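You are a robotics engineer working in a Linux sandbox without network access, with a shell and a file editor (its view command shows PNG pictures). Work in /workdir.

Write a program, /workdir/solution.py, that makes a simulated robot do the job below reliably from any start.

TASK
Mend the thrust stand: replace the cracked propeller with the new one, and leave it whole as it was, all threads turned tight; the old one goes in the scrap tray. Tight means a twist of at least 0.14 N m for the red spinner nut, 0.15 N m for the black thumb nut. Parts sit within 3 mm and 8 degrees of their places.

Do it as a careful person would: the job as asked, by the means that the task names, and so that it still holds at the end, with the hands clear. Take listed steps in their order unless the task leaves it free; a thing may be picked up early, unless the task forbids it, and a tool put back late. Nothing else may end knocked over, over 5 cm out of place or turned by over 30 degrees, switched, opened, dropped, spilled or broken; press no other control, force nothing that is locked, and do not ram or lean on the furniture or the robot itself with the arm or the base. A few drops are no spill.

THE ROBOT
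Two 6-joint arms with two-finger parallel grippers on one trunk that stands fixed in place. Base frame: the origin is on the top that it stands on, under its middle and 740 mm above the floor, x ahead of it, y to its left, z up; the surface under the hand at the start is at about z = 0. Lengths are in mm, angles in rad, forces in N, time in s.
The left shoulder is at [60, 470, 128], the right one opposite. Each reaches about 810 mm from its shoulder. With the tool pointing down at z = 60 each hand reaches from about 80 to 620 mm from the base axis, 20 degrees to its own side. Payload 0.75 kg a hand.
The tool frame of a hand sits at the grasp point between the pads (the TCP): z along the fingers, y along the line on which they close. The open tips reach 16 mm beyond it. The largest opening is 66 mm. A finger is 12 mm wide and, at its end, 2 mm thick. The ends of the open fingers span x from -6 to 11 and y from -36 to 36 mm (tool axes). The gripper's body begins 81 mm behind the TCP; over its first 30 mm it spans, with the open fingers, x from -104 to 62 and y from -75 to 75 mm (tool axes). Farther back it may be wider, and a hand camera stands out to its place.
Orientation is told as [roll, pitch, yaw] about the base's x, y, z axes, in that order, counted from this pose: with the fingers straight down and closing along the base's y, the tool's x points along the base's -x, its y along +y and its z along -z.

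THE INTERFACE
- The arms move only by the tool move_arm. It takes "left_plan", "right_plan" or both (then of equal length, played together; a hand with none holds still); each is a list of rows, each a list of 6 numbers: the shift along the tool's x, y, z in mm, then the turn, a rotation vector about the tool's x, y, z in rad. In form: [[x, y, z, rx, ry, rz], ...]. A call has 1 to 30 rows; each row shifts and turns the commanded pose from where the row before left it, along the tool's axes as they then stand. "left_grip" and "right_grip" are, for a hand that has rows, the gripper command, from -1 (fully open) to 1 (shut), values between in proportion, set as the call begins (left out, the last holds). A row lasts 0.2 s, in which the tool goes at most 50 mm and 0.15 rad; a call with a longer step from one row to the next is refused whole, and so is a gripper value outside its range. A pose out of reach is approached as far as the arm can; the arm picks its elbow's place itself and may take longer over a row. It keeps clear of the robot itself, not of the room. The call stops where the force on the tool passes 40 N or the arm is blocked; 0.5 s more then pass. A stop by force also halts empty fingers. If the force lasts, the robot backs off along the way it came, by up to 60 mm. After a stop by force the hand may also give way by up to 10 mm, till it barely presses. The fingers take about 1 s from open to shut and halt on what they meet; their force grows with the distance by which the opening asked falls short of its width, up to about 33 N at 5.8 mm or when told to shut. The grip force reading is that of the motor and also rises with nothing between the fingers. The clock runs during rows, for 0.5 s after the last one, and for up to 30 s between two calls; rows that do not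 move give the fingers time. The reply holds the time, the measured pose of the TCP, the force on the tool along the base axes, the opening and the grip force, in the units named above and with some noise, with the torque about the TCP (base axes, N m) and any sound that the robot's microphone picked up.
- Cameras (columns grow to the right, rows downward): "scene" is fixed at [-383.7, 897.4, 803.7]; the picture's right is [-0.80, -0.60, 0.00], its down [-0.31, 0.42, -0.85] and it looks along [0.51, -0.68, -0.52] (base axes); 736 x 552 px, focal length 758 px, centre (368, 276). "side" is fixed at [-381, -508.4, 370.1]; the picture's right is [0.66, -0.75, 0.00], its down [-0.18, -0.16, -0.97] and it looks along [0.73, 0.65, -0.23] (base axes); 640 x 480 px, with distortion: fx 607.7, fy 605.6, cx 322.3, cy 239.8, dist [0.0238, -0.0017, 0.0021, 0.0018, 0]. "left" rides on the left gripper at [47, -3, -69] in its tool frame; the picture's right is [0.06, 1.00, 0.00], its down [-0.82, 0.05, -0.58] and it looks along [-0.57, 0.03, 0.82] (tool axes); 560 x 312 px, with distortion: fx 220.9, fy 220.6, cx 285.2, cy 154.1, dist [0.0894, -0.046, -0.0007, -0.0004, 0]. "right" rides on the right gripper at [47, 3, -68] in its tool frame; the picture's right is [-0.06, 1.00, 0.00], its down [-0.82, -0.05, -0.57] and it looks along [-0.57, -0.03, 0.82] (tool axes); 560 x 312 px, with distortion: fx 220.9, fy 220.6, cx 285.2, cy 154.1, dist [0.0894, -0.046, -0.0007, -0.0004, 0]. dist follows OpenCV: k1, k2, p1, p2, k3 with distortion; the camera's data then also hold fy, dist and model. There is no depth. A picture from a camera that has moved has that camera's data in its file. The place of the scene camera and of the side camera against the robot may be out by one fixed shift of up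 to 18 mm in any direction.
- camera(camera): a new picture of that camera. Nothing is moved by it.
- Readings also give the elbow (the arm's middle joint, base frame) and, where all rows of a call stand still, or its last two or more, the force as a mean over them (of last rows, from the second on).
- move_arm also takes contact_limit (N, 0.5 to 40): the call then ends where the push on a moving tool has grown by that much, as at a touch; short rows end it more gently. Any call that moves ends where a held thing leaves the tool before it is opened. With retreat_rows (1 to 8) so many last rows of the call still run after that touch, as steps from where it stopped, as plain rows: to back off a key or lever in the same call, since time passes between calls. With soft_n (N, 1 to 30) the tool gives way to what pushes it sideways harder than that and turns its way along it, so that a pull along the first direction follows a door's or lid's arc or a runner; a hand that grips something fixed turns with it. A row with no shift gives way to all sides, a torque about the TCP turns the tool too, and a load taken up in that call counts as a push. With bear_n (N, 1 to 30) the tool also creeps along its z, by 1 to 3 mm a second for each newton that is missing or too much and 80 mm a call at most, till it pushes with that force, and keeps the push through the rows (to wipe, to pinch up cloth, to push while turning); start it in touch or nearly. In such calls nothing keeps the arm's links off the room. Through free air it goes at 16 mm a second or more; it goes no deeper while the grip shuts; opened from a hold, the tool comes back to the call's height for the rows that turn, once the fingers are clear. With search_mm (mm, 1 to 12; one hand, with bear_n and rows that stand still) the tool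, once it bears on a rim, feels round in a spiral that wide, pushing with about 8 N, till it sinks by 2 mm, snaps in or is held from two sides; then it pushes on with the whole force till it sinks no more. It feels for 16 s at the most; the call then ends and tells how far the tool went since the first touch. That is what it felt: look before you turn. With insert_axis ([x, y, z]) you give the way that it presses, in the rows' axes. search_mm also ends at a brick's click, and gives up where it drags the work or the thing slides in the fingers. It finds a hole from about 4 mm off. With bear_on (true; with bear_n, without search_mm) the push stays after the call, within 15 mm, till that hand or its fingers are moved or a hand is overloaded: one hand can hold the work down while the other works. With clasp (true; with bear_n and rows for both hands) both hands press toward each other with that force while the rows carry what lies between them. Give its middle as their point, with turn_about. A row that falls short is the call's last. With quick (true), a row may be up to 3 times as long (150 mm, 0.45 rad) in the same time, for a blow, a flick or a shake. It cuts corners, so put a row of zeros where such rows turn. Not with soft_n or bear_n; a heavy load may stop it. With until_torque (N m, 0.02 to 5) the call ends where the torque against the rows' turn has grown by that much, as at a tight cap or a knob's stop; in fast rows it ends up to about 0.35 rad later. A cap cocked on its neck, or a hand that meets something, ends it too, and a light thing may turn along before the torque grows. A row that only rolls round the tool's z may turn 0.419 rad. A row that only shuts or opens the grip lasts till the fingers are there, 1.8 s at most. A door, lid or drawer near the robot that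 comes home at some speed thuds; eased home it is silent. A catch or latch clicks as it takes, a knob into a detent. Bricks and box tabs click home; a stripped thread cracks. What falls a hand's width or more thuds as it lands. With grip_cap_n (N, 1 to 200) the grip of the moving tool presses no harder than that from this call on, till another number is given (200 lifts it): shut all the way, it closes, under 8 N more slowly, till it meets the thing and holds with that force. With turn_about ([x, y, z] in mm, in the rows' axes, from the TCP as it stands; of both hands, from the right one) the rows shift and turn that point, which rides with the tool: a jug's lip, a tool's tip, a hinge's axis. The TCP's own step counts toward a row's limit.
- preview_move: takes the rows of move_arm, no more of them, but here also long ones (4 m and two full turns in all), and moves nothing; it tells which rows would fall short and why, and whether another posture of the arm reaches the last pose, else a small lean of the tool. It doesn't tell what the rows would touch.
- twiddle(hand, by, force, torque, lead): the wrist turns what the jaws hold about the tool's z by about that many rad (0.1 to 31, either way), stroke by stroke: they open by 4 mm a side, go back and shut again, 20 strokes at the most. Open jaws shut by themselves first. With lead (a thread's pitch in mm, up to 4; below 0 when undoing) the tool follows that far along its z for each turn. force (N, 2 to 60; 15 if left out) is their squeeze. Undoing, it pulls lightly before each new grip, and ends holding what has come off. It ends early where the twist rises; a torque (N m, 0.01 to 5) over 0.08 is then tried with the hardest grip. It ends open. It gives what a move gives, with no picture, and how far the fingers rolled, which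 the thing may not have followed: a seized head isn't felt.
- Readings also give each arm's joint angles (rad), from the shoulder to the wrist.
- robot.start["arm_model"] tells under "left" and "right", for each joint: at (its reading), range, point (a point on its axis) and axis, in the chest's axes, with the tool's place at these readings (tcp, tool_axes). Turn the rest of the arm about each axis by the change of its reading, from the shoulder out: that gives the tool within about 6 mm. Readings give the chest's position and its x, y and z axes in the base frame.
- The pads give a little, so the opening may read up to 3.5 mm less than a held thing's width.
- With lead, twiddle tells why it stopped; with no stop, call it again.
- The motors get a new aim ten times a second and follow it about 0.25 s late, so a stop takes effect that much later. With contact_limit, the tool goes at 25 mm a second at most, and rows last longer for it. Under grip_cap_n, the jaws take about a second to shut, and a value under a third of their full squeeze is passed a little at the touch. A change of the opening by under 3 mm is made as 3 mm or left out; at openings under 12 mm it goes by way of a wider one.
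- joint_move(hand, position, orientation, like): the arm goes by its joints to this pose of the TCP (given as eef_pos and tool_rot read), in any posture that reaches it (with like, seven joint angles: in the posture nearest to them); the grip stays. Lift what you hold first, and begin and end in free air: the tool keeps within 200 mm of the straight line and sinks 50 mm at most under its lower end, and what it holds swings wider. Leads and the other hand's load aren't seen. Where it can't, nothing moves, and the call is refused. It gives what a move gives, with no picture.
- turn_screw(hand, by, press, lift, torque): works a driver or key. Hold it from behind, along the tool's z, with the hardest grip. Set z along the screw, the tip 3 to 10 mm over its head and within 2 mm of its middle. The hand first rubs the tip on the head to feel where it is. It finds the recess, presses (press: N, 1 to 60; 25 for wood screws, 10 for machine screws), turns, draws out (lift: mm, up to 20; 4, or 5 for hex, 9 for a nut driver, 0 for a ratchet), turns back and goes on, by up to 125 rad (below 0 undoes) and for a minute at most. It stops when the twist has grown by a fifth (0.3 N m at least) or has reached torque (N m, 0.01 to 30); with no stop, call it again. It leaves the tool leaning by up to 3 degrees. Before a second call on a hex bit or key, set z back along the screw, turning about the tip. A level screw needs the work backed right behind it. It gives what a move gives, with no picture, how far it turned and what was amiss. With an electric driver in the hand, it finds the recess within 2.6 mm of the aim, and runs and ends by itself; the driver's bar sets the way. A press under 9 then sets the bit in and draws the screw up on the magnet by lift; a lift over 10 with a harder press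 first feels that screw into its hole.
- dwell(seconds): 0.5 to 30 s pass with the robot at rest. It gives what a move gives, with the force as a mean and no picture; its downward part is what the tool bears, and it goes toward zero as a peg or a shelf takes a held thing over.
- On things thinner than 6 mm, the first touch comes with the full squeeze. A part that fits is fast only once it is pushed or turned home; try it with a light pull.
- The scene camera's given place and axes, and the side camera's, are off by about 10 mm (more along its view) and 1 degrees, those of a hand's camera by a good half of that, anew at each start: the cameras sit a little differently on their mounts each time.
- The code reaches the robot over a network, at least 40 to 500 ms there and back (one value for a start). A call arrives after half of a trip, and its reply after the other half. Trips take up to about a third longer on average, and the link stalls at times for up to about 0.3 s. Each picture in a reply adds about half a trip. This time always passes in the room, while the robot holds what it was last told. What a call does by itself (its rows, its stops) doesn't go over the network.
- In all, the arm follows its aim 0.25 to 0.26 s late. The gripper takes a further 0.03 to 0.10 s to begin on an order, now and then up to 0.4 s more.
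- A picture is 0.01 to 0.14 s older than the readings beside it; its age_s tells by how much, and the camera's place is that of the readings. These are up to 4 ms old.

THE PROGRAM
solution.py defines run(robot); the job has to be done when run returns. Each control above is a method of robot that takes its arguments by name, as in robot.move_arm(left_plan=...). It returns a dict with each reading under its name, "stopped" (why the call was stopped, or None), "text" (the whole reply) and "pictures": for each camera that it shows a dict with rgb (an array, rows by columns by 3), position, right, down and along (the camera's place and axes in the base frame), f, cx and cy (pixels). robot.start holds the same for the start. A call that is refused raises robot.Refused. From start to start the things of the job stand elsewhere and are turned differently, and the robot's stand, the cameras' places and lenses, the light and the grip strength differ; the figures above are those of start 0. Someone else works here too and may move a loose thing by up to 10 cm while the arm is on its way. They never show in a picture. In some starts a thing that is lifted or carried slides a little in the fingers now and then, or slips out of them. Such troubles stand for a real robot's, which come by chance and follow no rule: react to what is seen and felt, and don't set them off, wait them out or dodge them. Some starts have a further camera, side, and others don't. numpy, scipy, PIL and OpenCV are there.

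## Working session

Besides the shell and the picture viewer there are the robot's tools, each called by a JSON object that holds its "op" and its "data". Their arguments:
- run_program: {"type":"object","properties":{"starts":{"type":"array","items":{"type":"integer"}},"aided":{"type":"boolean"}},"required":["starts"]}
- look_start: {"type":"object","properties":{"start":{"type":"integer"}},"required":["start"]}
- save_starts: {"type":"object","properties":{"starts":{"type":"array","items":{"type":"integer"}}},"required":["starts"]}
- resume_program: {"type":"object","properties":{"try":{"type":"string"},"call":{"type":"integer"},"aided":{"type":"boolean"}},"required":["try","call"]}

Start 0 reads:
t: 0.0
left_eef_pos: [337.8, 247.0, 266.8]
left_tool_rot: [0.014, 0.017, -0.004]
left_contact_force: [-0.2, 0.1, -0.2]
left_moment: [0.0, -0.05, 0.03]
left_gripper_width: 66.0
left_gripper_force: 0.0
left_joint angles: [0.675, 0.012, 0.0, 1.426, 0.002, 1.724, 0.672]
left_elbow: [108.9, 430.1, 427.0]
right_eef_pos: [282.1, -55.7, 266.1]
right_tool_rot: [-0.017, 0.01, 0.008]
right_contact_force: [0.3, 0.3, 0.1]
right_moment: [-0.03, -0.01, 0.0]
right_gripper_width: 66.0
right_gripper_force: 0.0
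right_joint angles: [1.079, 0.48, 0.0, 0.754, 0.002, 1.929, 1.068]
right_elbow: [149.9, -301.0, 367.1]
chest position: [0.1, 0.0, 127.8]
chest axes: [[1.0, -0.0002, 0.0], [0.0002, 1.0, 0.0], [0.0, 0.0, 1.0]]
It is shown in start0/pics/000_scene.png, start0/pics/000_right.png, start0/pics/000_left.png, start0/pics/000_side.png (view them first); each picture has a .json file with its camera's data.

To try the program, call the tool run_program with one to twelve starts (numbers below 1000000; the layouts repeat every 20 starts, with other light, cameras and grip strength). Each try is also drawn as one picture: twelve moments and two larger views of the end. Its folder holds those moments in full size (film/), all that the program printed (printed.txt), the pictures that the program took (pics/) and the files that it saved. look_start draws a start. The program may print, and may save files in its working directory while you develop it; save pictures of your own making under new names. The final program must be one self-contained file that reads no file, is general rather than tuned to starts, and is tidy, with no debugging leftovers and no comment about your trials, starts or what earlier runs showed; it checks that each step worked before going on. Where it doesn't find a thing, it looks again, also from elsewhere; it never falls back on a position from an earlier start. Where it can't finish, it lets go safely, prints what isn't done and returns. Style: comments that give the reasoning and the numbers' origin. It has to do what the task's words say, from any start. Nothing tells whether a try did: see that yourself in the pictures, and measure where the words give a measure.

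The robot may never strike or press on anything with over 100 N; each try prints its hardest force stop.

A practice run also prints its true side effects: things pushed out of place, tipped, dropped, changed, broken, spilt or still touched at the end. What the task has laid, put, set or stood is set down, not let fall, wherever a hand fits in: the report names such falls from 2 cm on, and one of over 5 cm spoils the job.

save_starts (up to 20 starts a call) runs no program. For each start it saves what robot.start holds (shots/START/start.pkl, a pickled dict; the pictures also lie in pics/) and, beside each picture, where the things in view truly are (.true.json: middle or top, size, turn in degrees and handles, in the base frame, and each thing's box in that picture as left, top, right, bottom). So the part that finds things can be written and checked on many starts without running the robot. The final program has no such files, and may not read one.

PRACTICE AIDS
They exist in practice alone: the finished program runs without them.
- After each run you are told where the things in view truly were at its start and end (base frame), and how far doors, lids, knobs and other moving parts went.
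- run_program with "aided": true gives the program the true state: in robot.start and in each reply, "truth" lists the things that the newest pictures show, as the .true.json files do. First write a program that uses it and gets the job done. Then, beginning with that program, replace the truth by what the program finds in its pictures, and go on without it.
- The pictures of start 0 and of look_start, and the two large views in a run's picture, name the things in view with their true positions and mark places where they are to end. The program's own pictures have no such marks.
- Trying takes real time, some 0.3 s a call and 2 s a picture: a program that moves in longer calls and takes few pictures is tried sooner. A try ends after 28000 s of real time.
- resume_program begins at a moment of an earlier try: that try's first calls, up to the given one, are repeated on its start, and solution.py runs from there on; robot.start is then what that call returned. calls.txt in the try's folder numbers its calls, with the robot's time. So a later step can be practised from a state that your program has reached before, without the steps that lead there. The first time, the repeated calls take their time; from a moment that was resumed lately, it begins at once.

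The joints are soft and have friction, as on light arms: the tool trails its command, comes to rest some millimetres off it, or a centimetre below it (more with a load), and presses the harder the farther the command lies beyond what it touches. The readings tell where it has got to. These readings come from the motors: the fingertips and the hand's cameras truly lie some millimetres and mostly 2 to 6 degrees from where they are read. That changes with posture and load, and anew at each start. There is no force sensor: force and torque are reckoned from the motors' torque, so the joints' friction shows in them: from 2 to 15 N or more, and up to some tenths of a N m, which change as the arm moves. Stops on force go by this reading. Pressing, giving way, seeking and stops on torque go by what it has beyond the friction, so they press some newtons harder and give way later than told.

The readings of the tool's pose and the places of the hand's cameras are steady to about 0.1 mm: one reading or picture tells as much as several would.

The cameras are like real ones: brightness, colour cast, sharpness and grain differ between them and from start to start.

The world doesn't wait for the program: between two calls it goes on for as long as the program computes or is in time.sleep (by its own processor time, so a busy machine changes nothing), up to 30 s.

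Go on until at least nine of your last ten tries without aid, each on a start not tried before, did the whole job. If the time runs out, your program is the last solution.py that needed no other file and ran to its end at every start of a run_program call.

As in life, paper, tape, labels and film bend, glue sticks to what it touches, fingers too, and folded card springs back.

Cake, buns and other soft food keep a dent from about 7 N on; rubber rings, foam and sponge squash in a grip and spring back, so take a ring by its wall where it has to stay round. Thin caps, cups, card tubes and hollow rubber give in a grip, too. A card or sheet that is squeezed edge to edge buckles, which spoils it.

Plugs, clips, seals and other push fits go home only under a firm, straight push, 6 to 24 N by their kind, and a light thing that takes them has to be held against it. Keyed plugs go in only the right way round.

```bash
cd /workdir; ls -laR . | head -50; cat start0/pics/*.json; nproc; python3 -c "import cv2, scipy, numpy; print(cv2.__version__, scipy.__version__, numpy.__version__)"; python3 --version
```

```text
.:
total 16
drwxr-xr-x  4 agent agent 4096 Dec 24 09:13 .
drwxr-xr-x 22 root  root  4096 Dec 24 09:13 ..
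drwxr-xr-x  2 agent agent 4096 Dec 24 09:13 pics
drwxr-xr-x  3 agent agent 4096 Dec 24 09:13 start0

./pics:
total 8
drwxr-xr-x 2 agent agent 4096 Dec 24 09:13 .
drwxr-xr-x 4 agent agent 4096 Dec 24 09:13 ..

./start0:
total 12
drwxr-xr-x 3 agent agent 4096 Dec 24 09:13 .
drwxr-xr-x 4 agent agent 4096 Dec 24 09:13 ..
drwxr-xr-x 2 agent agent 4096 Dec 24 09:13 pics

./start0/pics:
total 1496
drwxr-xr-x 2 agent agent   4096 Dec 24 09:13 .
drwxr-xr-x 3 agent agent   4096 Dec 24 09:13 ..
-rw-r--r-- 1 agent agent    274 Jan  1  1970 000_left.json
-rw-r--r-- 1 agent agent 220548 Jan  1  1970 000_left.png
-rw-r--r-- 1 agent agent    276 Jan  1  1970 000_right.json
-rw-r--r-- 1 agent agent 271215 Jan  1  1970 000_right.png
-rw-r--r-- 1 agent agent    197 Jan  1  1970 000_scene.json
-rw-r--r-- 1 agent agent 601635 Jan  1  1970 000_scene.png
-rw-r--r-- 1 agent agent    274 Jan  1  1970 000_side.json
-rw-r--r-- 1 agent agent 409033 Jan  1  1970 000_side.png
{"position": [290.9, 244.3, 336.0], "right": [-0.0546, 0.9984, 0.0132], "down": [0.8273, 0.0378, 0.5605], "along": [0.5591, 0.0415, -0.8281], "f": 220.9, "cx": 285.2, "cy": 154.1, "fy": 220.6, "dist": [0.0894, -0.046, -0.0007, -0.0004, 0], "model": "radial", "age_s": 0.034}{"position": [236.7, -52.0, 334.8], "right": [0.0515, 0.9984, -0.0197], "down": [0.8237, -0.0313, 0.5662], "along": [0.5647, -0.0453, -0.8241], "f": 220.9, "cx": 285.2, "cy": 154.1, "fy": 220.6, "dist": [0.0894, -0.046, -0.0007, -0.0004, 0], "model": "radial", "age_s": 0.036}{"position": [-383.7, 897.4, 803.7], "right": [-0.8019, -0.5975, 0.0], "down": [-0.3126, 0.4195, -0.8522], "along": [0.5092, -0.6834, -0.5232], "f": 758.3, "cx": 368.0, "cy": 276.0, "age_s": 0.028}{"position": [-381.0, -508.4, 370.1], "right": [0.6639, -0.7478, 0.0], "down": [-0.1751, -0.1554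, -0.9722], "along": [0.727, 0.6455, -0.2341], "f": 607.7, "cx": 322.3, "cy": 239.8, "fy": 605.6, "dist": [0.0238, -0.0017, 0.0021, 0.0018, 0], "model": "radial", "age_s": 0.039}2
4.12.0 1.16.1 2.3.5
Python 3.13.15
```

View /workdir/start0/pics/000_scene.png

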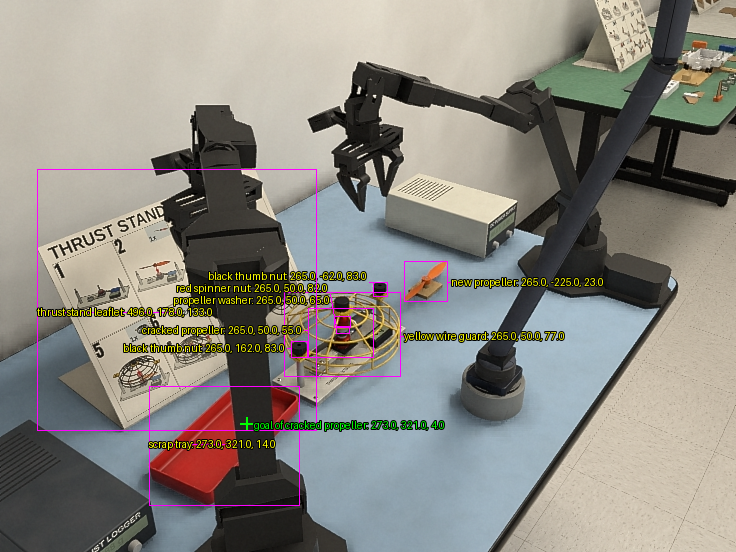

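View /workdir/start0/pics/000_right.png

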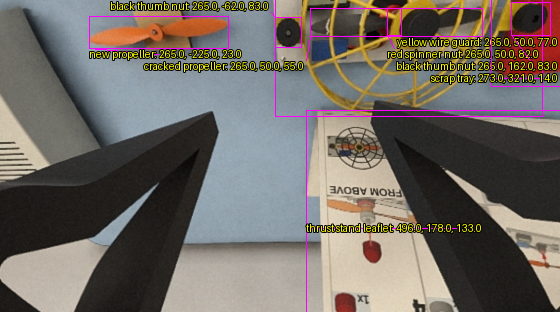

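View /workdir/start0/pics/000_left.png

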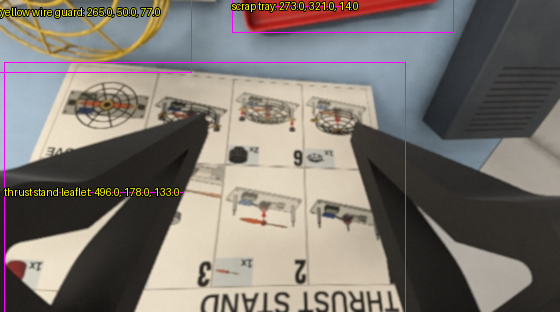

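View /workdir/start0/pics/000_side.png

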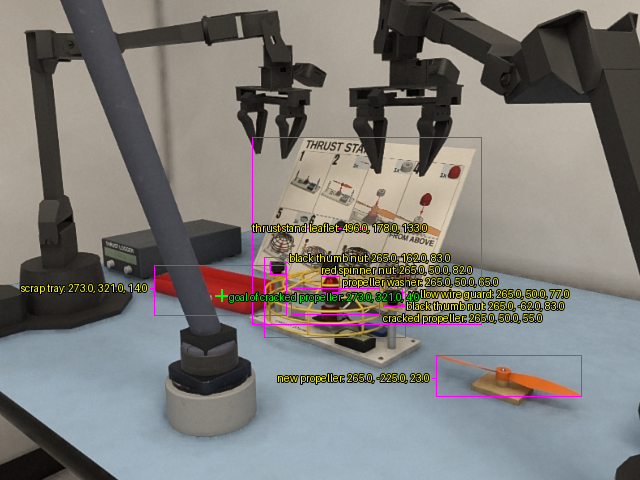

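{"op": "save_starts", "data": {"starts": [0,1,2,3,4,5,6,7,8,9,10,11,12,13,14,15,16,17,18,19]}}

```text
shots/0: start.pkl, pics/000_scene.true.json, pics/000_right.true.json, pics/000_left.true.json, pics/000_side.true.json
shots/1: start.pkl, pics/000_scene.true.json, pics/000_right.true.json, pics/000_left.true.json, pics/000_side.true.json
shots/2: start.pkl, pics/000_scene.true.json, pics/000_right.true.json, pics/000_left.true.json, pics/000_side.true.json
shots/3: start.pkl, pics/000_scene.true.json, pics/000_right.true.json, pics/000_left.true.json, pics/000_side.true.json
shots/4: start.pkl, pics/000_scene.true.json, pics/000_right.true.json, pics/000_left.true.json, pics/000_side.true.json
shots/5: start.pkl, pics/000_scene.true.json, pics/000_right.true.json, pics/000_left.true.json, pics/000_side.true.json
shots/6: start.pkl, pics/000_scene.true.json, pics/000_right.true.json, pics/000_left.true.json, pics/000_side.true.json
shots/7: start.pkl, pics/000_scene.true.json, pics/000_right.true.json, pics/000_left.true.json, pics/000_side.true.json
shots/8: start.pkl, pics/000_scene.true.json, pics/000_right.true.json, pics/000_left.true.json, pics/000_side.true.json
shots/9: start.pkl, pics/000_scene.true.json, pics/000_right.true.json, pics/000_left.true.json, pics/000_side.true.json
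shots/10: start.pkl, pics/000_scene.true.json, pics/000_right.true.json, pics/000_left.true.json, pics/000_side.true.json
shots/11: start.pkl, pics/000_scene.true.json, pics/000_right.true.json, pics/000_left.true.json, pics/000_side.true.json
shots/12: start.pkl, pics/000_scene.true.json, pics/000_right.true.json, pics/000_left.true.json, pics/000_side.true.json
shots/13: start.pkl, pics/000_scene.true.json, pics/000_right.true.json, pics/000_left.true.json, pics/000_side.true.json
shots/14: start.pkl, pics/000_scene.true.json, pics/000_right.true.json, pics/000_left.true.json, pics/000_side.true.json
shots/15: start.pkl, pics/000_scene.true.json, pics/000_right.true.json, pics/000_left.true.json, pics/000_side.true.json
shots/16: start.pkl, pics/000_scene.true.json, pics/000_right.true.json, pics/000_left.true.json, pics/000_side.true.json
shots/17: start.pkl, pics/000_scene.true.json, pics/000_right.true.json, pics/000_left.true.json, pics/000_side.true.json
shots/18: start.pkl, pics/000_scene.true.json, pics/000_right.true.json, pics/000_left.true.json, pics/000_side.true.json
shots/19: start.pkl, pics/000_scene.true.json, pics/000_right.true.json, pics/000_left.true.json, pics/000_side.true.json
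```

```bash
cd /workdir; ls shots/0 shots/0/pics; cat shots/0/pics/000_scene.true.json; python3 -c "
import pickle
s=pickle.load(open('shots/0/start.pkl','rb'))
for k,v in s.items():
    if k=='pictures':
        for c,p in v.items(): print(c,{a:(b if a!='rgb' else b.shape) for a,b in p.items()})
    else: print(k,repr(v))
"
```

```text
shots/0:
pics
start.pkl

shots/0/pics:
000_left.json
000_left.png
000_left.true.json
000_right.json
000_right.png
000_right.true.json
000_scene.json
000_scene.png
000_scene.true.json
000_side.json
000_side.png
000_side.true.json
{"time_s": 0.0, "things": [{"name": "new propeller", "centre": [265.0, -225.0, 23.0], "size": [178.0, 18.0, 10.0], "yaw": -86.0, "tilt": 0, "foot_top_z": [18.0, 28.0], "box": [404, 261, 447, 301]}, {"name": "propeller washer", "centre": [265.0, 50.0, 65.0], "size": [22.0, 22.0, 9.0], "yaw": -90.0, "tilt": 0, "foot_top_z": [60.0, 69.0], "box": [336, 326, 349, 333]}, {"name": "yellow wire guard", "centre": [265.0, 50.0, 77.0], "size": [250.0, 199.0, 84.0], "yaw": -90.0, "tilt": 0, "foot_top_z": [35.0, 119.0], "box": [284, 292, 400, 376]}, {"name": "red spinner nut", "centre": [265.0, 50.0, 82.0], "size": [26.0, 26.0, 25.0], "yaw": -90.0, "tilt": 0, "foot_top_z": [70.0, 95.0], "box": [334, 316, 350, 327]}, {"name": "black thumb nut", "centre": [265.0, 162.0, 83.0], "size": [24.0, 24.0, 18.0], "yaw": -90.0, "tilt": 0, "foot_top_z": [74.0, 92.0], "box": [291, 341, 307, 357]}, {"name": "black thumb nut", "centre": [265.0, -62.0, 83.0], "size": [24.0, 24.0, 18.0], "yaw": -90.0, "tilt": 0, "foot_top_z": [74.0, 92.0], "box": [373, 282, 387, 296]}, {"name": "cracked propeller", "centre": [265.0, 50.0, 55.0], "size": [178.0, 18.0, 10.0], "yaw": -90.0, "tilt": 0, "foot_top_z": [50.0, 60.0], "box": [308, 308, 373, 357]}, {"name":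 "scrap", "top": [273.0, 321.0, 4.0], "size": [224.0, 104.0], "yaw": -82.0}, {"name": "thrust stand leaflet", "centre": [496.0, 178.0, 133.0], "size": [420.0, 193.0, 265.0], "yaw": -95.0, "tilt": 0, "foot_top_z": [0.0, 265.0], "box": [37, 169, 316, 430]}, {"name": "scrap tray", "centre": [273.0, 321.0, 14.0], "size": [230.0, 110.0, 28.0], "yaw": -82.0, "tilt": 0, "foot_top_z": [0.0, 28.0], "box": [149, 386, 299, 505]}]}stopped None
text 't: 0.0\nleft_eef_pos: [337.8, 247.0, 266.8]\nleft_tool_rot: [0.014, 0.017, -0.004]\nleft_contact_force: [-0.2, 0.1, -0.2]\nleft_moment: [0.0, -0.05, 0.03]\nleft_gripper_width: 66.0\nleft_gripper_force: 0.0\nleft_joint angles: [0.675, 0.012, 0.0, 1.426, 0.002, 1.724, 0.672]\nleft_elbow: [108.9, 430.1, 427.0]\nright_eef_pos: [282.1, -55.7, 266.1]\nright_tool_rot: [-0.017, 0.01, 0.008]\nright_contact_force: [0.3, 0.3, 0.1]\nright_moment: [-0.03, -0.01, 0.0]\nright_gripper_width: 66.0\nright_gripper_force: 0.0\nright_joint angles: [1.079, 0.48, 0.0, 0.754, 0.002, 1.929, 1.068]\nright_elbow: [149.9, -301.0, 367.1]\nchest position: [0.1, 0.0, 127.8]\nchest axes: [[1.0, -0.0002, 0.0], [0.0002, 1.0, 0.0], [0.0, 0.0, 1.0]]'
t 0.0
left_eef_pos [337.8, 247.0, 266.8]
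left_tool_rot [0.014, 0.017, -0.004]
left_contact_force [-0.2, 0.1, -0.2]
left_moment [0.0, -0.05, 0.03]
left_gripper_width 66.0
left_gripper_force 0.0
left_joint angles [0.675, 0.012, 0.0, 1.426, 0.002, 1.724, 0.672]
left_elbow [108.9, 430.1, 427.0]
right_eef_pos [282.1, -55.7, 266.1]
right_tool_rot [-0.017, 0.01, 0.008]
right_contact_force [0.3, 0.3, 0.1]
right_moment [-0.03, -0.01, 0.0]
right_gripper_width 66.0
right_gripper_force 0.0
right_joint angles [1.079, 0.48, 0.0, 0.754, 0.002, 1.929, 1.068]
right_elbow [149.9, -301.0, 367.1]
chest position [0.1, 0.0, 127.8]
chest axes [[1.0, -0.0002, 0.0], [0.0002, 1.0, 0.0], [0.0, 0.0, 1.0]]
scene {'position': array([-383.7,  897.4,  803.7]), 'right': array([-0.8019, -0.5975,  0.    ]), 'down': array([-0.3126,  0.4195, -0.8522]), 'along': array([ 0.5092, -0.6834, -0.5232]), 'f': 758.3, 'cx': 368.0, 'cy': 276.0, 'age_s': 0.028, 'rgb': (552, 736, 3)}
right {'position': array([236.7, -52. , 334.8]), 'right': array([ 0.0515,  0.9984, -0.0197]), 'down': array([ 0.8237, -0.0313,  0.5662]), 'along': array([ 0.5647, -0.0453, -0.8241]), 'f': 220.9, 'cx': 285.2, 'cy': 154.1, 'fy': 220.6, 'dist': array([ 0.0894, -0.046 , -0.0007, -0.0004,  0.    ]), 'model': 'radial', 'age_s': 0.036, 'rgb': (312, 560, 3)}
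left {'position': array([290.9, 244.3, 336. ]), 'right': array([-0.0546,  0.9984,  0.0132]), 'down': array([0.8273, 0.0378, 0.5605]), 'along': array([ 0.5591,  0.0415, -0.8281]), 'f': 220.9, 'cx': 285.2, 'cy': 154.1, 'fy': 220.6, 'dist': array([ 0.0894, -0.046 , -0.0007, -0.0004,  0.    ]), 'model': 'radial', 'age_s': 0.034, 'rgb': (312, 560, 3)}
side {'position': array([-381. , -508.4,  370.1]), 'right': array([ 0.6639, -0.7478,  0.    ]), 'down': array([-0.1751, -0.1554, -0.9722]), 'along': array([ 0.727 ,  0.6455, -0.2341]), 'f': 607.7, 'cx': 322.3, 'cy': 239.8, 'fy': 605.6, 'dist': array([ 0.0238, -0.0017,  0.0021,  0.0018,  0.    ]), 'model': 'radial', 'age_s': 0.039, 'rgb': (480, 640, 3)}
arm_model {'left': {'at': [0.67597, 0.01257, 0.0, 1.42663, 0.00105, 1.72491, 0.67178], 'range': [[-3.05433, 3.05433], [-1.81514, 1.22173], [0.0, 0.0], [0.03491, 3.10669], [-3.05433, 3.05433], [-1.8326, 2.19911], [-3.05433, 3.05433]], 'point': [[60.0, 470.0, -48.0], [60.0, 470.0, 0.0], [60.0, 470.0, 0.0], [109.4, 430.4, 299.3], [264.1, 306.3, 325.5], [341.4, 244.3, 338.6], [339.5, 245.7, 233.9]], 'axis': [[0.0, 0.0, -1.0], [0.6257, 0.7801, 0.0], [0.0, 0.0, 0.0], [0.6257, 0.7801, 0.0], [-0.7733, 0.6203, -0.1312], [0.6258, 0.78, -0.001], [0.0181, -0.0133, 0.9997]], 'slides': [False, False, False, False, False, False, False], 'tcp': [337.9, 246.9, 138.9], 'tool_axes': [[-0.9998, 0.0035, 0.0174], [0.0038, 0.9999, 0.0132], [-0.0173, 0.0133, -0.9998]]}, 'right': {'at': [1.07809, 0.47997, 0.0, 0.75398, 0.00175, 1.92929, 1.06849], 'range': [[-3.05433, 3.05433], [-1.81514, 1.22173], [0.0, 0.0], [0.03491, 3.10669], [-3.05433, 3.05433], [-1.8326, 2.19911], [-3.05433, 3.05433]], 'point': [[60.0, -470.0, -48.0], [60.0, -470.0, 0.0], [60.0, -470.0, 0.0], [150.5, -301.4, 238.6], [239.8, -135.1, 304.7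], [284.4, -51.9, 337.8], [283.2, -53.9, 233.0]], 'axis': [[0.0, 0.0, 1.0], [-0.8811, 0.473, 0.0], [0.0, 0.0, 0.0], [-0.8811, 0.473, 0.0], [0.4464, 0.8316, 0.3304], [-0.8813, 0.4725, 0.0016], [-0.0117, -0.0184, -0.9998]], 'slides': [False, False, False, False, False, False, False], 'tcp': [282.2, -55.6, 138.1], 'tool_axes': [[-0.9999, -0.0093, 0.0111], [-0.0095, 0.9998, -0.0183], [-0.0109, -0.0184, -0.9998]]}}
```

```bash
cd /workdir; python3 -c "
import pickle,json,glob
for i in range(20):
    s=pickle.load(open(f'shots/{i}/start.pkl','rb'))
    T={}
    for f in glob.glob(f'shots/{i}/pics/*.true.json'):
        for t in json.load(open(f))['things']:
            T[(t['name'],tuple(t.get('centre',t.get('top'))))]=t
    print('---',i,list(s['pictures']),s['left_eef_pos'],s['right_eef_pos'],s['chest position'],s['chest axes'][0], s['pictures']['scene']['position'], s['pictures']['scene']['f'],s['pictures']['side']['position'],s['pictures']['right']['f'])
    for k in sorted(T):
        t=T[k];print('   ',k,t['size'],t['yaw'],t.get('foot_top_z'))
"
python3 -c "
from PIL import Image
for c,(w,h) in dict(scene=(736,552),side=(640,480)).items():
  for k in range(0,20,4):
    im=Image.new('RGB',(w*2,h*2))
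    for j in range(4):
        im.paste(Image.open(f'/workdir/shots/{k+j}/pics/000_{c}.png'),((j%2)*w,(j//2)*h))
    im.save(f'/tmp/{c}{k}.png')
"
```

```text
--- 0 ['scene', 'right', 'left', 'side'] [337.8, 247.0, 266.8] [282.1, -55.7, 266.1] [0.1, 0.0, 127.8] [1.0, -0.0002, 0.0] [-383.7  897.4  803.7] 758.3 [-381.  -508.4  370.1] 220.9
    ('black thumb nut', (265.0, -62.0, 83.0)) [24.0, 24.0, 18.0] -90.0 [74.0, 92.0]
    ('black thumb nut', (265.0, 162.0, 83.0)) [24.0, 24.0, 18.0] -90.0 [74.0, 92.0]
    ('cracked propeller', (265.0, 50.0, 55.0)) [178.0, 18.0, 10.0] -90.0 [50.0, 60.0]
    ('new propeller', (265.0, -225.0, 23.0)) [178.0, 18.0, 10.0] -86.0 [18.0, 28.0]
    ('propeller washer', (265.0, 50.0, 65.0)) [22.0, 22.0, 9.0] -90.0 [60.0, 69.0]
    ('red spinner nut', (265.0, 50.0, 82.0)) [26.0, 26.0, 25.0] -90.0 [70.0, 95.0]
    ('scrap', (273.0, 321.0, 4.0)) [224.0, 104.0] -82.0 None
    ('scrap tray', (273.0, 321.0, 14.0)) [230.0, 110.0, 28.0] -82.0 [0.0, 28.0]
    ('thrust stand leaflet', (496.0, 178.0, 133.0)) [420.0, 193.0, 265.0] -95.0 [0.0, 265.0]
    ('yellow wire guard', (265.0, 50.0, 77.0)) [250.0, 199.0, 84.0] -90.0 [35.0, 119.0]
--- 1 ['scene', 'right', 'left', 'side'] [287.0, 35.6, 265.6] [368.2, -282.8, 267.0] [-0.0, -0.0, 127.9] [1.0, -0.0002, 0.0] [-420.2  755.9  826.6] 758.3 [ 103.8 -910.2  343.5] 220.9
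    ('bench power supply', (400.0, -620.0, 45.0)) [139.0, 268.0, 90.0] -90.0 [0.0, 90.0]
    ('black thumb nut', (315.0, -212.0, 83.0)) [24.0, 24.0, 18.0] -90.0 [74.0, 92.0]
    ('black thumb nut', (315.0, 12.0, 83.0)) [24.0, 24.0, 18.0] -90.0 [74.0, 92.0]
    ('cracked propeller', (315.0, -100.0, 55.0)) [178.0, 18.0, 10.0] -90.0 [50.0, 60.0]
    ('new propeller', (315.0, -375.0, 23.0)) [178.0, 18.0, 10.0] -86.0 [18.0, 28.0]
    ('propeller washer', (315.0, -100.0, 65.0)) [22.0, 22.0, 9.0] -90.0 [60.0, 69.0]
    ('red spinner nut', (315.0, -100.0, 82.0)) [26.0, 26.0, 25.0] -90.0 [70.0, 95.0]
    ('scrap', (229.0, 219.0, 4.0)) [224.0, 104.0] -83.0 None
    ('scrap tray', (229.0, 219.0, 14.0)) [230.0, 110.0, 28.0] -83.0 [0.0, 28.0]
    ('thrust stand leaflet', (558.0, -150.0, 133.0)) [420.0, 193.0, 265.0] -94.0 [0.0, 265.0]
    ('yellow wire guard', (315.0, -100.0, 77.0)) [250.0, 199.0, 84.0] -90.0 [35.0, 119.0]
--- 2 ['scene', 'right', 'left', 'side'] [280.1, 69.6, 266.3] [292.2, -199.0, 267.9] [-0.1, 0.0, 127.9] [1.0, -0.0002, 0.0] [182.8 747.  634.7] 692.8 [-344.6 -626.6  487.2] 220.9
    ('bench power supply', (350.0, -570.0, 45.0)) [139.0, 268.0, 90.0] -90.0 [0.0, 90.0]
    ('black thumb nut', (265.0, -162.0, 83.0)) [24.0, 24.0, 18.0] -90.0 [74.0, 92.0]
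    ('black thumb nut', (265.0, 62.0, 83.0)) [24.0, 24.0, 18.0] -90.0 [74.0, 92.0]
    ('cracked propeller', (265.0, -50.0, 55.0)) [178.0, 18.0, 10.0] -90.0 [50.0, 60.0]
    ('new propeller', (265.0, -325.0, 23.0)) [178.0, 18.0, 10.0] -86.0 [18.0, 28.0]
    ('propeller washer', (265.0, -50.0, 65.0)) [22.0, 22.0, 9.0] -90.0 [60.0, 69.0]
    ('red spinner nut', (265.0, -50.0, 82.0)) [26.0, 26.0, 25.0] -90.0 [70.0, 95.0]
    ('scrap', (173.0, 258.0, 4.0)) [224.0, 104.0] -70.0 None
    ('scrap tray', (173.0, 258.0, 14.0)) [230.0, 110.0, 28.0] -70.0 [0.0, 28.0]
    ('thrust stand leaflet', (576.0, -44.0, 133.0)) [420.0, 193.0, 265.0] -103.0 [0.0, 265.0]
    ('yellow wire guard', (265.0, -50.0, 77.0)) [250.0, 199.0, 84.0] -90.0 [35.0, 119.0]
--- 3 ['scene', 'right', 'left', 'side'] [297.4, 192.8, 290.7] [280.6, -64.3, 266.2] [0.1, -0.0, 128.1] [1.0, -0.0002, 0.0] [-183.8 -316.8  863.1] 731.2 [-356.8 -574.6  356.1] 220.9
    ('black thumb nut', (265.0, -62.0, 83.0)) [24.0, 24.0, 18.0] -90.0 [74.0, 92.0]
    ('black thumb nut', (265.0, 162.0, 83.0)) [24.0, 24.0, 18.0] -90.0 [74.0, 92.0]
    ('cracked propeller', (265.0, 50.0, 55.0)) [178.0, 18.0, 10.0] -90.0 [50.0, 60.0]
    ('new propeller', (265.0, -225.0, 23.0)) [178.0, 18.0, 10.0] -86.0 [18.0, 28.0]
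    ('propeller washer', (265.0, 50.0, 65.0)) [22.0, 22.0, 9.0] -90.0 [60.0, 69.0]
    ('red spinner nut', (265.0, 50.0, 82.0)) [26.0, 26.0, 25.0] -90.0 [70.0, 95.0]
    ('scrap', (171.0, 278.0, 4.0)) [224.0, 104.0] 39.0 None
    ('scrap tray', (171.0, 278.0, 14.0)) [230.0, 110.0, 28.0] 39.0 [0.0, 28.0]
    ('thrust stand leaflet', (587.0, 156.0, 133.0)) [420.0, 193.0, 265.0] -96.0 [0.0, 265.0]
    ('yellow wire guard', (265.0, 50.0, 77.0)) [250.0, 199.0, 84.0] -90.0 [35.0, 119.0]
--- 4 ['scene', 'right', 'left', 'side'] [321.6, 147.3, 266.7] [259.8, -126.0, 296.4] [-0.1, -0.0, 128.0] [1.0, 0.0, 0.0] [ 325.9 -939.5  930.3] 758.3 [167.6 744.5 468. ] 220.9
    ('black thumb nut', (315.0, -112.0, 83.0)) [24.0, 24.0, 18.0] -90.0 [74.0, 92.0]
    ('black thumb nut', (315.0, 112.0, 83.0)) [24.0, 24.0, 18.0] -90.0 [74.0, 92.0]
    ('cracked propeller', (315.0, 0.0, 55.0)) [178.0, 18.0, 10.0] -90.0 [50.0, 60.0]
    ('new propeller', (315.0, -275.0, 23.0)) [178.0, 18.0, 10.0] -86.0 [18.0, 28.0]
    ('propeller washer', (315.0, 0.0, 65.0)) [22.0, 22.0, 9.0] -90.0 [60.0, 69.0]
    ('red spinner nut', (315.0, 0.0, 82.0)) [26.0, 26.0, 25.0] -90.0 [70.0, 95.0]
    ('scrap', (297.0, 233.0, 4.0)) [224.0, 104.0] -164.0 None
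    ('scrap tray', (297.0, 233.0, 14.0)) [230.0, 110.0, 28.0] -164.0 [0.0, 28.0]
    ('thrust stand leaflet', (578.0, 90.0, 133.0)) [420.0, 193.0, 265.0] -100.0 [0.0, 265.0]
    ('yellow wire guard', (315.0, 0.0, 77.0)) [250.0, 199.0, 84.0] -90.0 [35.0, 119.0]
--- 5 ['scene', 'right', 'left', 'side'] [282.1, 59.0, 265.8] [302.7, -182.1, 267.8] [0.0, 0.1, 128.0] [1.0, -0.0002, 0.0] [575.6 571.8 699.2] 641.8 [-271.2  606.   386.5] 220.9
    ('bench power supply', (350.0, -570.0, 45.0)) [139.0, 268.0, 90.0] -90.0 [0.0, 90.0]
    ('black thumb nut', (265.0, -162.0, 83.0)) [24.0, 24.0, 18.0] -90.0 [74.0, 92.0]
    ('black thumb nut', (265.0, 62.0, 83.0)) [24.0, 24.0, 18.0] -90.0 [74.0, 92.0]
    ('cracked propeller', (265.0, -50.0, 55.0)) [178.0, 18.0, 10.0] -90.0 [50.0, 60.0]
    ('new propeller', (265.0, -325.0, 23.0)) [178.0, 18.0, 10.0] -86.0 [18.0, 28.0]
    ('propeller washer', (265.0, -50.0, 65.0)) [22.0, 22.0, 9.0] -90.0 [60.0, 69.0]
    ('red spinner nut', (265.0, -50.0, 82.0)) [26.0, 26.0, 25.0] -90.0 [70.0, 95.0]
    ('scrap', (318.0, 227.0, 4.0)) [224.0, 104.0] -67.0 None
    ('scrap tray', (318.0, 227.0, 14.0)) [230.0, 110.0, 28.0] -67.0 [0.0, 28.0]
    ('thrust stand leaflet', (586.0, -52.0, 133.0)) [420.0, 193.0, 265.0] -88.0 [0.0, 265.0]
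    ('yellow wire guard', (265.0, -50.0, 77.0)) [250.0, 199.0, 84.0] -90.0 [35.0, 119.0]
--- 6 ['scene', 'right', 'left', 'side'] [282.9, 54.1, 265.8] [293.9, -196.7, 267.9] [0.1, -0.1, 128.1] [1.0, -0.0002, 0.0] [574.3 471.7 791.1] 591.8 [-330.4 -638.4  442.4] 220.9
    ('black thumb nut', (265.0, -212.0, 83.0)) [24.0, 24.0, 18.0] -90.0 [74.0, 92.0]
    ('black thumb nut', (265.0, 12.0, 83.0)) [24.0, 24.0, 18.0] -90.0 [74.0, 92.0]
    ('cracked propeller', (265.0, -100.0, 55.0)) [178.0, 18.0, 10.0] -90.0 [50.0, 60.0]
    ('new propeller', (265.0, -375.0, 23.0)) [178.0, 18.0, 10.0] -86.0 [18.0, 28.0]
    ('propeller washer', (265.0, -100.0, 65.0)) [22.0, 22.0, 9.0] -90.0 [60.0, 69.0]
    ('red spinner nut', (265.0, -100.0, 82.0)) [26.0, 26.0, 25.0] -90.0 [70.0, 95.0]
    ('scrap', (346.0, 206.0, 4.0)) [224.0, 104.0] -123.0 None
    ('scrap tray', (346.0, 206.0, 14.0)) [230.0, 110.0, 28.0] -123.0 [0.0, 28.0]
    ('thrust stand leaflet', (601.0, -33.0, 133.0)) [420.0, 193.0, 265.0] -95.0 [0.0, 265.0]
    ('yellow wire guard', (265.0, -100.0, 77.0)) [250.0, 199.0, 84.0] -90.0 [35.0, 119.0]
--- 7 ['scene', 'right', 'left', 'side'] [281.6, 62.2, 266.1] [271.2, -227.7, 313.3] [0.0, 0.1, 128.0] [1.0, -0.0002, 0.0] [  71.2 -742.9  697.1] 667.8 [-222.3  545.7  496.8] 220.9
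    ('black thumb nut', (265.0, -212.0, 83.0)) [24.0, 24.0, 18.0] -90.0 [74.0, 92.0]
    ('black thumb nut', (265.0, 12.0, 83.0)) [24.0, 24.0, 18.0] -90.0 [74.0, 92.0]
    ('cracked propeller', (265.0, -100.0, 55.0)) [178.0, 18.0, 10.0] -90.0 [50.0, 60.0]
    ('new propeller', (265.0, -375.0, 23.0)) [178.0, 18.0, 10.0] -86.0 [18.0, 28.0]
    ('propeller washer', (265.0, -100.0, 65.0)) [22.0, 22.0, 9.0] -90.0 [60.0, 69.0]
    ('red spinner nut', (265.0, -100.0, 82.0)) [26.0, 26.0, 25.0] -90.0 [70.0, 95.0]
    ('scrap', (350.0, 184.0, 4.0)) [224.0, 104.0] -90.0 None
    ('scrap tray', (350.0, 184.0, 14.0)) [230.0, 110.0, 28.0] -90.0 [0.0, 28.0]
    ('thrust stand leaflet', (598.0, -234.0, 133.0)) [420.0, 193.0, 265.0] -91.0 [0.0, 265.0]
    ('yellow wire guard', (265.0, -100.0, 77.0)) [250.0, 199.0, 84.0] -90.0 [35.0, 119.0]
--- 8 ['scene', 'right', 'left', 'side'] [338.0, 104.3, 265.9] [305.9, -177.4, 267.3] [-0.0, 0.1, 128.0] [1.0, -0.0002, 0.0] [-143.3  583.3 1193.4] 758.3 [-399.  -616.1  333.5] 220.9
    ('black thumb nut', (265.0, -162.0, 83.0)) [24.0, 24.0, 18.0] -90.0 [74.0, 92.0]
    ('black thumb nut', (265.0, 62.0, 83.0)) [24.0, 24.0, 18.0] -90.0 [74.0, 92.0]
    ('cracked propeller', (265.0, -50.0, 55.0)) [178.0, 18.0, 10.0] -90.0 [50.0, 60.0]
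    ('new propeller', (265.0, -325.0, 23.0)) [178.0, 18.0, 10.0] -86.0 [18.0, 28.0]
    ('propeller washer', (265.0, -50.0, 65.0)) [22.0, 22.0, 9.0] -90.0 [60.0, 69.0]
    ('red spinner nut', (265.0, -50.0, 82.0)) [26.0, 26.0, 25.0] -90.0 [70.0, 95.0]
    ('scrap', (238.0, 256.0, 4.0)) [224.0, 104.0] -54.0 None
    ('scrap tray', (238.0, 256.0, 14.0)) [230.0, 110.0, 28.0] -54.0 [0.0, 28.0]
    ('thrust stand leaflet', (526.0, 70.0, 133.0)) [420.0, 193.0, 265.0] -95.0 [0.0, 265.0]
    ('yellow wire guard', (265.0, -50.0, 77.0)) [250.0, 199.0, 84.0] -90.0 [35.0, 119.0]
--- 9 ['scene', 'right', 'left', 'side'] [335.3, 110.7, 266.3] [305.7, -176.6, 267.4] [-0.0, -0.2, 128.2] [1.0, -0.0002, 0.0] [-261.8  887.3  774.7] 758.3 [-346.8 -624.4  357.6] 220.9
    ('bench power supply', (350.0, -570.0, 45.0)) [139.0, 268.0, 90.0] -90.0 [0.0, 90.0]
    ('black thumb nut', (265.0, -162.0, 83.0)) [24.0, 24.0, 18.0] -90.0 [74.0, 92.0]
    ('black thumb nut', (265.0, 62.0, 83.0)) [24.0, 24.0, 18.0] -90.0 [74.0, 92.0]
    ('cracked propeller', (265.0, -50.0, 55.0)) [178.0, 18.0, 10.0] -90.0 [50.0, 60.0]
    ('new propeller', (265.0, -325.0, 23.0)) [178.0, 18.0, 10.0] -86.0 [18.0, 28.0]
    ('propeller washer', (265.0, -50.0, 65.0)) [22.0, 22.0, 9.0] -90.0 [60.0, 69.0]
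    ('red spinner nut', (265.0, -50.0, 82.0)) [26.0, 26.0, 25.0] -90.0 [70.0, 95.0]
    ('scrap', (322.0, 232.0, 4.0)) [224.0, 104.0] -94.0 None
    ('scrap tray', (322.0, 232.0, 14.0)) [230.0, 110.0, 28.0] -94.0 [0.0, 28.0]
    ('thrust stand leaflet', (531.0, -115.0, 133.0)) [420.0, 193.0, 265.0] -99.0 [0.0, 265.0]
    ('yellow wire guard', (265.0, -50.0, 77.0)) [250.0, 199.0, 84.0] -90.0 [35.0, 119.0]
--- 10 ['scene', 'right', 'left', 'side'] [275.1, 89.3, 288.4] [320.9, -147.0, 266.9] [-0.1, -0.2, 127.9] [1.0, -0.0002, 0.0] [-330.3 -514.4  666.7] 745.6 [116.3 781.1 464.1] 220.9
    ('black thumb nut', (265.0, -162.0, 83.0)) [24.0, 24.0, 18.0] -90.0 [74.0, 92.0]
    ('black thumb nut', (265.0, 62.0, 83.0)) [24.0, 24.0, 18.0] -90.0 [74.0, 92.0]
    ('cracked propeller', (265.0, -50.0, 55.0)) [178.0, 18.0, 10.0] -90.0 [50.0, 60.0]
    ('new propeller', (265.0, -325.0, 23.0)) [178.0, 18.0, 10.0] -86.0 [18.0, 28.0]
    ('propeller washer', (265.0, -50.0, 65.0)) [22.0, 22.0, 9.0] -90.0 [60.0, 69.0]
    ('red spinner nut', (265.0, -50.0, 82.0)) [26.0, 26.0, 25.0] -90.0 [70.0, 95.0]
    ('scrap', (175.0, 241.0, 4.0)) [224.0, 104.0] -93.0 None
    ('scrap tray', (175.0, 241.0, 14.0)) [230.0, 110.0, 28.0] -93.0 [0.0, 28.0]
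    ('thrust stand leaflet', (532.0, -143.0, 133.0)) [420.0, 193.0, 265.0] -102.0 [0.0, 265.0]
    ('yellow wire guard', (265.0, -50.0, 77.0)) [250.0, 199.0, 84.0] -90.0 [35.0, 119.0]
--- 11 ['scene', 'right', 'left', 'side'] [282.0, 62.6, 265.7] [291.7, -200.3, 295.6] [0.0, 0.1, 128.0] [1.0, -0.0002, 0.0] [-336.3 -404.2  771.5] 656.4 [ 69.7 816.7 368.5] 220.9
    ('bench power supply', (350.0, -570.0, 45.0)) [139.0, 268.0, 90.0] -90.0 [0.0, 90.0]
    ('black thumb nut', (265.0, -162.0, 83.0)) [24.0, 24.0, 18.0] -90.0 [74.0, 92.0]
    ('black thumb nut', (265.0, 62.0, 83.0)) [24.0, 24.0, 18.0] -90.0 [74.0, 92.0]
    ('cracked propeller', (265.0, -50.0, 55.0)) [178.0, 18.0, 10.0] -90.0 [50.0, 60.0]
    ('new propeller', (265.0, -325.0, 23.0)) [178.0, 18.0, 10.0] -86.0 [18.0, 28.0]
    ('propeller washer', (265.0, -50.0, 65.0)) [22.0, 22.0, 9.0] -90.0 [60.0, 69.0]
    ('red spinner nut', (265.0, -50.0, 82.0)) [26.0, 26.0, 25.0] -90.0 [70.0, 95.0]
    ('scrap', (168.0, 239.0, 4.0)) [224.0, 104.0] -65.0 None
    ('scrap tray', (168.0, 239.0, 14.0)) [230.0, 110.0, 28.0] -65.0 [0.0, 28.0]
    ('thrust stand leaflet', (540.0, -35.0, 133.0)) [420.0, 193.0, 265.0] -102.0 [0.0, 265.0]
    ('yellow wire guard', (265.0, -50.0, 77.0)) [250.0, 199.0, 84.0] -90.0 [35.0, 119.0]
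--- 12 ['scene', 'right', 'left', 'side'] [280.6, 69.1, 265.6] [321.8, -145.4, 266.5] [0.0, 0.1, 128.0] [1.0, -0.0002, 0.0] [-204.1 -513.4  731.5] 726.4 [201.2 800.6 448.2] 220.9
    ('black thumb nut', (265.0, -162.0, 83.0)) [24.0, 24.0, 18.0] -90.0 [74.0, 92.0]
    ('black thumb nut', (265.0, 62.0, 83.0)) [24.0, 24.0, 18.0] -90.0 [74.0, 92.0]
    ('cracked propeller', (265.0, -50.0, 55.0)) [178.0, 18.0, 10.0] -90.0 [50.0, 60.0]
    ('new propeller', (265.0, -325.0, 23.0)) [178.0, 18.0, 10.0] -86.0 [18.0, 28.0]
    ('propeller washer', (265.0, -50.0, 65.0)) [22.0, 22.0, 9.0] -90.0 [60.0, 69.0]
    ('red spinner nut', (265.0, -50.0, 82.0)) [26.0, 26.0, 25.0] -90.0 [70.0, 95.0]
    ('scrap', (266.0, 251.0, 4.0)) [224.0, 104.0] -78.0 None
    ('scrap tray', (266.0, 251.0, 14.0)) [230.0, 110.0, 28.0] -78.0 [0.0, 28.0]
    ('thrust stand leaflet', (562.0, 7.0, 133.0)) [420.0, 193.0, 265.0] -104.0 [0.0, 265.0]
    ('yellow wire guard', (265.0, -50.0, 77.0)) [250.0, 199.0, 84.0] -90.0 [35.0, 119.0]
--- 13 ['scene', 'right', 'left', 'side'] [279.6, 71.0, 265.7] [320.6, -147.2, 266.8] [-0.2, -0.1, 128.0] [1.0, 0.0, 0.0] [ 609.1 -597.   692.1] 599.2 [-320.1 -609.3  530.4] 220.9
    ('black thumb nut', (265.0, -162.0, 83.0)) [24.0, 24.0, 18.0] -90.0 [74.0, 92.0]
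    ('black thumb nut', (265.0, 62.0, 83.0)) [24.0, 24.0, 18.0] -90.0 [74.0, 92.0]
    ('cracked propeller', (265.0, -50.0, 55.0)) [178.0, 18.0, 10.0] -90.0 [50.0, 60.0]
    ('new propeller', (265.0, -325.0, 23.0)) [178.0, 18.0, 10.0] -86.0 [18.0, 28.0]
    ('propeller washer', (265.0, -50.0, 65.0)) [22.0, 22.0, 9.0] -90.0 [60.0, 69.0]
    ('red spinner nut', (265.0, -50.0, 82.0)) [26.0, 26.0, 25.0] -90.0 [70.0, 95.0]
    ('scrap', (283.0, 267.0, 4.0)) [224.0, 104.0] -92.0 None
    ('scrap tray', (283.0, 267.0, 14.0)) [230.0, 110.0, 28.0] -92.0 [0.0, 28.0]
    ('thrust stand leaflet', (491.0, 37.0, 133.0)) [420.0, 193.0, 265.0] -94.0 [0.0, 265.0]
    ('yellow wire guard', (265.0, -50.0, 77.0)) [250.0, 199.0, 84.0] -90.0 [35.0, 119.0]
--- 14 ['scene', 'right', 'left', 'side'] [287.5, 26.3, 266.8] [342.3, -239.7, 267.2] [0.2, 0.0, 128.1] [1.0, -0.0002, 0.0] [-292.1 -493.   731.3] 758.3 [ 91.  787.1 352. ] 220.9
    ('bench power supply', (400.0, -620.0, 45.0)) [139.0, 268.0, 90.0] -90.0 [0.0, 90.0]
    ('black thumb nut', (315.0, -212.0, 83.0)) [24.0, 24.0, 18.0] -90.0 [74.0, 92.0]
    ('black thumb nut', (315.0, 12.0, 83.0)) [24.0, 24.0, 18.0] -90.0 [74.0, 92.0]
    ('cracked propeller', (315.0, -100.0, 55.0)) [178.0, 18.0, 10.0] -90.0 [50.0, 60.0]
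    ('new propeller', (315.0, -375.0, 23.0)) [178.0, 18.0, 10.0] -86.0 [18.0, 28.0]
    ('propeller washer', (315.0, -100.0, 65.0)) [22.0, 22.0, 9.0] -90.0 [60.0, 69.0]
    ('red spinner nut', (315.0, -100.0, 82.0)) [26.0, 26.0, 25.0] -90.0 [70.0, 95.0]
    ('scrap', (213.0, 219.0, 4.0)) [224.0, 104.0] -101.0 None
    ('scrap tray', (213.0, 219.0, 14.0)) [230.0, 110.0, 28.0] -101.0 [0.0, 28.0]
    ('thrust stand leaflet', (602.0, -96.0, 133.0)) [420.0, 193.0, 265.0] -107.0 [0.0, 265.0]
    ('yellow wire guard', (315.0, -100.0, 77.0)) [250.0, 199.0, 84.0] -90.0 [35.0, 119.0]
--- 15 ['scene', 'right', 'left', 'side'] [396.0, 469.6, 261.2] [333.9, -251.1, 267.6] [-0.0, -0.0, 128.0] [1.0, -0.0002, 0.0] [-107.4  430.5  928.7] 598.4 [ 194.8 -846.   543.3] 220.9
    ('bench power supply', (350.0, -620.0, 45.0)) [139.0, 268.0, 90.0] -90.0 [0.0, 90.0]
    ('black thumb nut', (265.0, -212.0, 83.0)) [24.0, 24.0, 18.0] -90.0 [74.0, 92.0]
    ('black thumb nut', (265.0, 12.0, 83.0)) [24.0, 24.0, 18.0] -90.0 [74.0, 92.0]
    ('cracked propeller', (265.0, -100.0, 55.0)) [178.0, 18.0, 10.0] -90.0 [50.0, 60.0]
    ('new propeller', (265.0, -375.0, 23.0)) [178.0, 18.0, 10.0] -86.0 [18.0, 28.0]
    ('propeller washer', (265.0, -100.0, 65.0)) [22.0, 22.0, 9.0] -90.0 [60.0, 69.0]
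    ('red spinner nut', (265.0, -100.0, 82.0)) [26.0, 26.0, 25.0] -90.0 [70.0, 95.0]
    ('scrap', (223.0, 196.0, 4.0)) [224.0, 104.0] -86.0 None
    ('scrap tray', (223.0, 196.0, 14.0)) [230.0, 110.0, 28.0] -86.0 [0.0, 28.0]
    ('thrust stand leaflet', (595.0, -121.0, 133.0)) [420.0, 193.0, 265.0] -84.0 [0.0, 265.0]
    ('yellow wire guard', (265.0, -100.0, 77.0)) [250.0, 199.0, 84.0] -90.0 [35.0, 119.0]
--- 16 ['scene', 'right', 'left', 'side'] [283.6, 55.1, 265.9] [260.3, -124.2, 302.6] [-0.0, 0.0, 128.0] [1.0, 0.0, 0.0] [-288.4  721.  1002. ] 758.3 [-364.8 -621.2  442.5] 220.9
    ('black thumb nut', (265.0, -162.0, 83.0)) [24.0, 24.0, 18.0] -90.0 [74.0, 92.0]
    ('black thumb nut', (265.0, 62.0, 83.0)) [24.0, 24.0, 18.0] -90.0 [74.0, 92.0]
    ('cracked propeller', (265.0, -50.0, 55.0)) [178.0, 18.0, 10.0] -90.0 [50.0, 60.0]
    ('new propeller', (265.0, -325.0, 23.0)) [178.0, 18.0, 10.0] -86.0 [18.0, 28.0]
    ('propeller washer', (265.0, -50.0, 65.0)) [22.0, 22.0, 9.0] -90.0 [60.0, 69.0]
    ('red spinner nut', (265.0, -50.0, 82.0)) [26.0, 26.0, 25.0] -90.0 [70.0, 95.0]
    ('scrap', (192.0, 234.0, 4.0)) [224.0, 104.0] -100.0 None
    ('scrap tray', (192.0, 234.0, 14.0)) [230.0, 110.0, 28.0] -100.0 [0.0, 28.0]
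    ('thrust stand leaflet', (542.0, 61.0, 133.0)) [420.0, 193.0, 265.0] -98.0 [0.0, 265.0]
    ('yellow wire guard', (265.0, -50.0, 77.0)) [250.0, 199.0, 84.0] -90.0 [35.0, 119.0]
--- 17 ['scene', 'right', 'left', 'side'] [326.3, 136.2, 266.5] [300.1, -187.5, 297.3] [0.1, 0.1, 128.1] [1.0, -0.0002, 0.0] [ 656.5 -652.3  657.1] 637.8 [  -5.5 -811.3  347.2] 220.9
    ('black thumb nut', (315.0, -162.0, 83.0)) [24.0, 24.0, 18.0] -90.0 [74.0, 92.0]
    ('black thumb nut', (315.0, 62.0, 83.0)) [24.0, 24.0, 18.0] -90.0 [74.0, 92.0]
    ('cracked propeller', (315.0, -50.0, 55.0)) [178.0, 18.0, 10.0] -90.0 [50.0, 60.0]
    ('new propeller', (315.0, -325.0, 23.0)) [178.0, 18.0, 10.0] -86.0 [18.0, 28.0]
    ('propeller washer', (315.0, -50.0, 65.0)) [22.0, 22.0, 9.0] -90.0 [60.0, 69.0]
    ('red spinner nut', (315.0, -50.0, 82.0)) [26.0, 26.0, 25.0] -90.0 [70.0, 95.0]
    ('scrap', (439.0, 240.0, 4.0)) [224.0, 104.0] -112.0 None
    ('scrap tray', (439.0, 240.0, 14.0)) [230.0, 110.0, 28.0] -112.0 [0.0, 28.0]
    ('thrust stand leaflet', (574.0, -154.0, 133.0)) [420.0, 193.0, 265.0] -96.0 [0.0, 265.0]
    ('yellow wire guard', (315.0, -50.0, 77.0)) [250.0, 199.0, 84.0] -90.0 [35.0, 119.0]
--- 18 ['scene', 'right', 'left', 'side'] [396.2, 471.5, 295.0] [320.3, -269.5, 302.2] [0.1, -0.2, 128.0] [1.0, 0.0, 0.0] [-374.1 -508.   640.5] 691.1 [580.6 808.4 500.4] 220.9
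    ('bench power supply', (400.0, -620.0, 45.0)) [139.0, 268.0, 90.0] -90.0 [0.0, 90.0]
    ('black thumb nut', (315.0, -212.0, 83.0)) [24.0, 24.0, 18.0] -90.0 [74.0, 92.0]
    ('black thumb nut', (315.0, 12.0, 83.0)) [24.0, 24.0, 18.0] -90.0 [74.0, 92.0]
    ('cracked propeller', (315.0, -100.0, 55.0)) [178.0, 18.0, 10.0] -90.0 [50.0, 60.0]
    ('new propeller', (315.0, -375.0, 23.0)) [178.0, 18.0, 10.0] -86.0 [18.0, 28.0]
    ('propeller washer', (315.0, -100.0, 65.0)) [22.0, 22.0, 9.0] -90.0 [60.0, 69.0]
    ('red spinner nut', (315.0, -100.0, 82.0)) [26.0, 26.0, 25.0] -90.0 [70.0, 95.0]
    ('scrap', (192.0, 217.0, 4.0)) [224.0, 104.0] -76.0 None
    ('scrap tray', (192.0, 217.0, 14.0)) [230.0, 110.0, 28.0] -76.0 [0.0, 28.0]
    ('thrust stand leaflet', (624.0, -94.0, 133.0)) [420.0, 193.0, 265.0] -102.0 [0.0, 265.0]
    ('yellow wire guard', (315.0, -100.0, 77.0)) [250.0, 199.0, 84.0] -90.0 [35.0, 119.0]
--- 19 ['scene', 'right', 'left', 'side'] [305.8, 178.7, 267.3] [331.9, -118.4, 266.2] [-0.0, -0.1, 128.1] [1.0, 0.0, 0.0] [ 35.2 356.6 861.9] 743.8 [-238.4  553.6  353.7] 220.9
    ('black thumb nut', (315.0, -112.0, 83.0)) [24.0, 24.0, 18.0] -90.0 [74.0, 92.0]
    ('black thumb nut', (315.0, 112.0, 83.0)) [24.0, 24.0, 18.0] -90.0 [74.0, 92.0]
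    ('cracked propeller', (315.0, 0.0, 55.0)) [178.0, 18.0, 10.0] -90.0 [50.0, 60.0]
    ('new propeller', (315.0, -275.0, 23.0)) [178.0, 18.0, 10.0] -86.0 [18.0, 28.0]
    ('propeller washer', (315.0, 0.0, 65.0)) [22.0, 22.0, 9.0] -90.0 [60.0, 69.0]
    ('red spinner nut', (315.0, 0.0, 82.0)) [26.0, 26.0, 25.0] -90.0 [70.0, 95.0]
    ('scrap', (339.0, 234.0, 4.0)) [224.0, 104.0] 10.0 None
    ('scrap tray', (339.0, 234.0, 14.0)) [230.0, 110.0, 28.0] 10.0 [0.0, 28.0]
    ('thrust stand leaflet', (643.0, 20.0, 133.0)) [420.0, 193.0, 265.0] -87.0 [0.0, 265.0]
    ('yellow wire guard', (315.0, 0.0, 77.0)) [250.0, 199.0, 84.0] -90.0 [35.0, 119.0]
```

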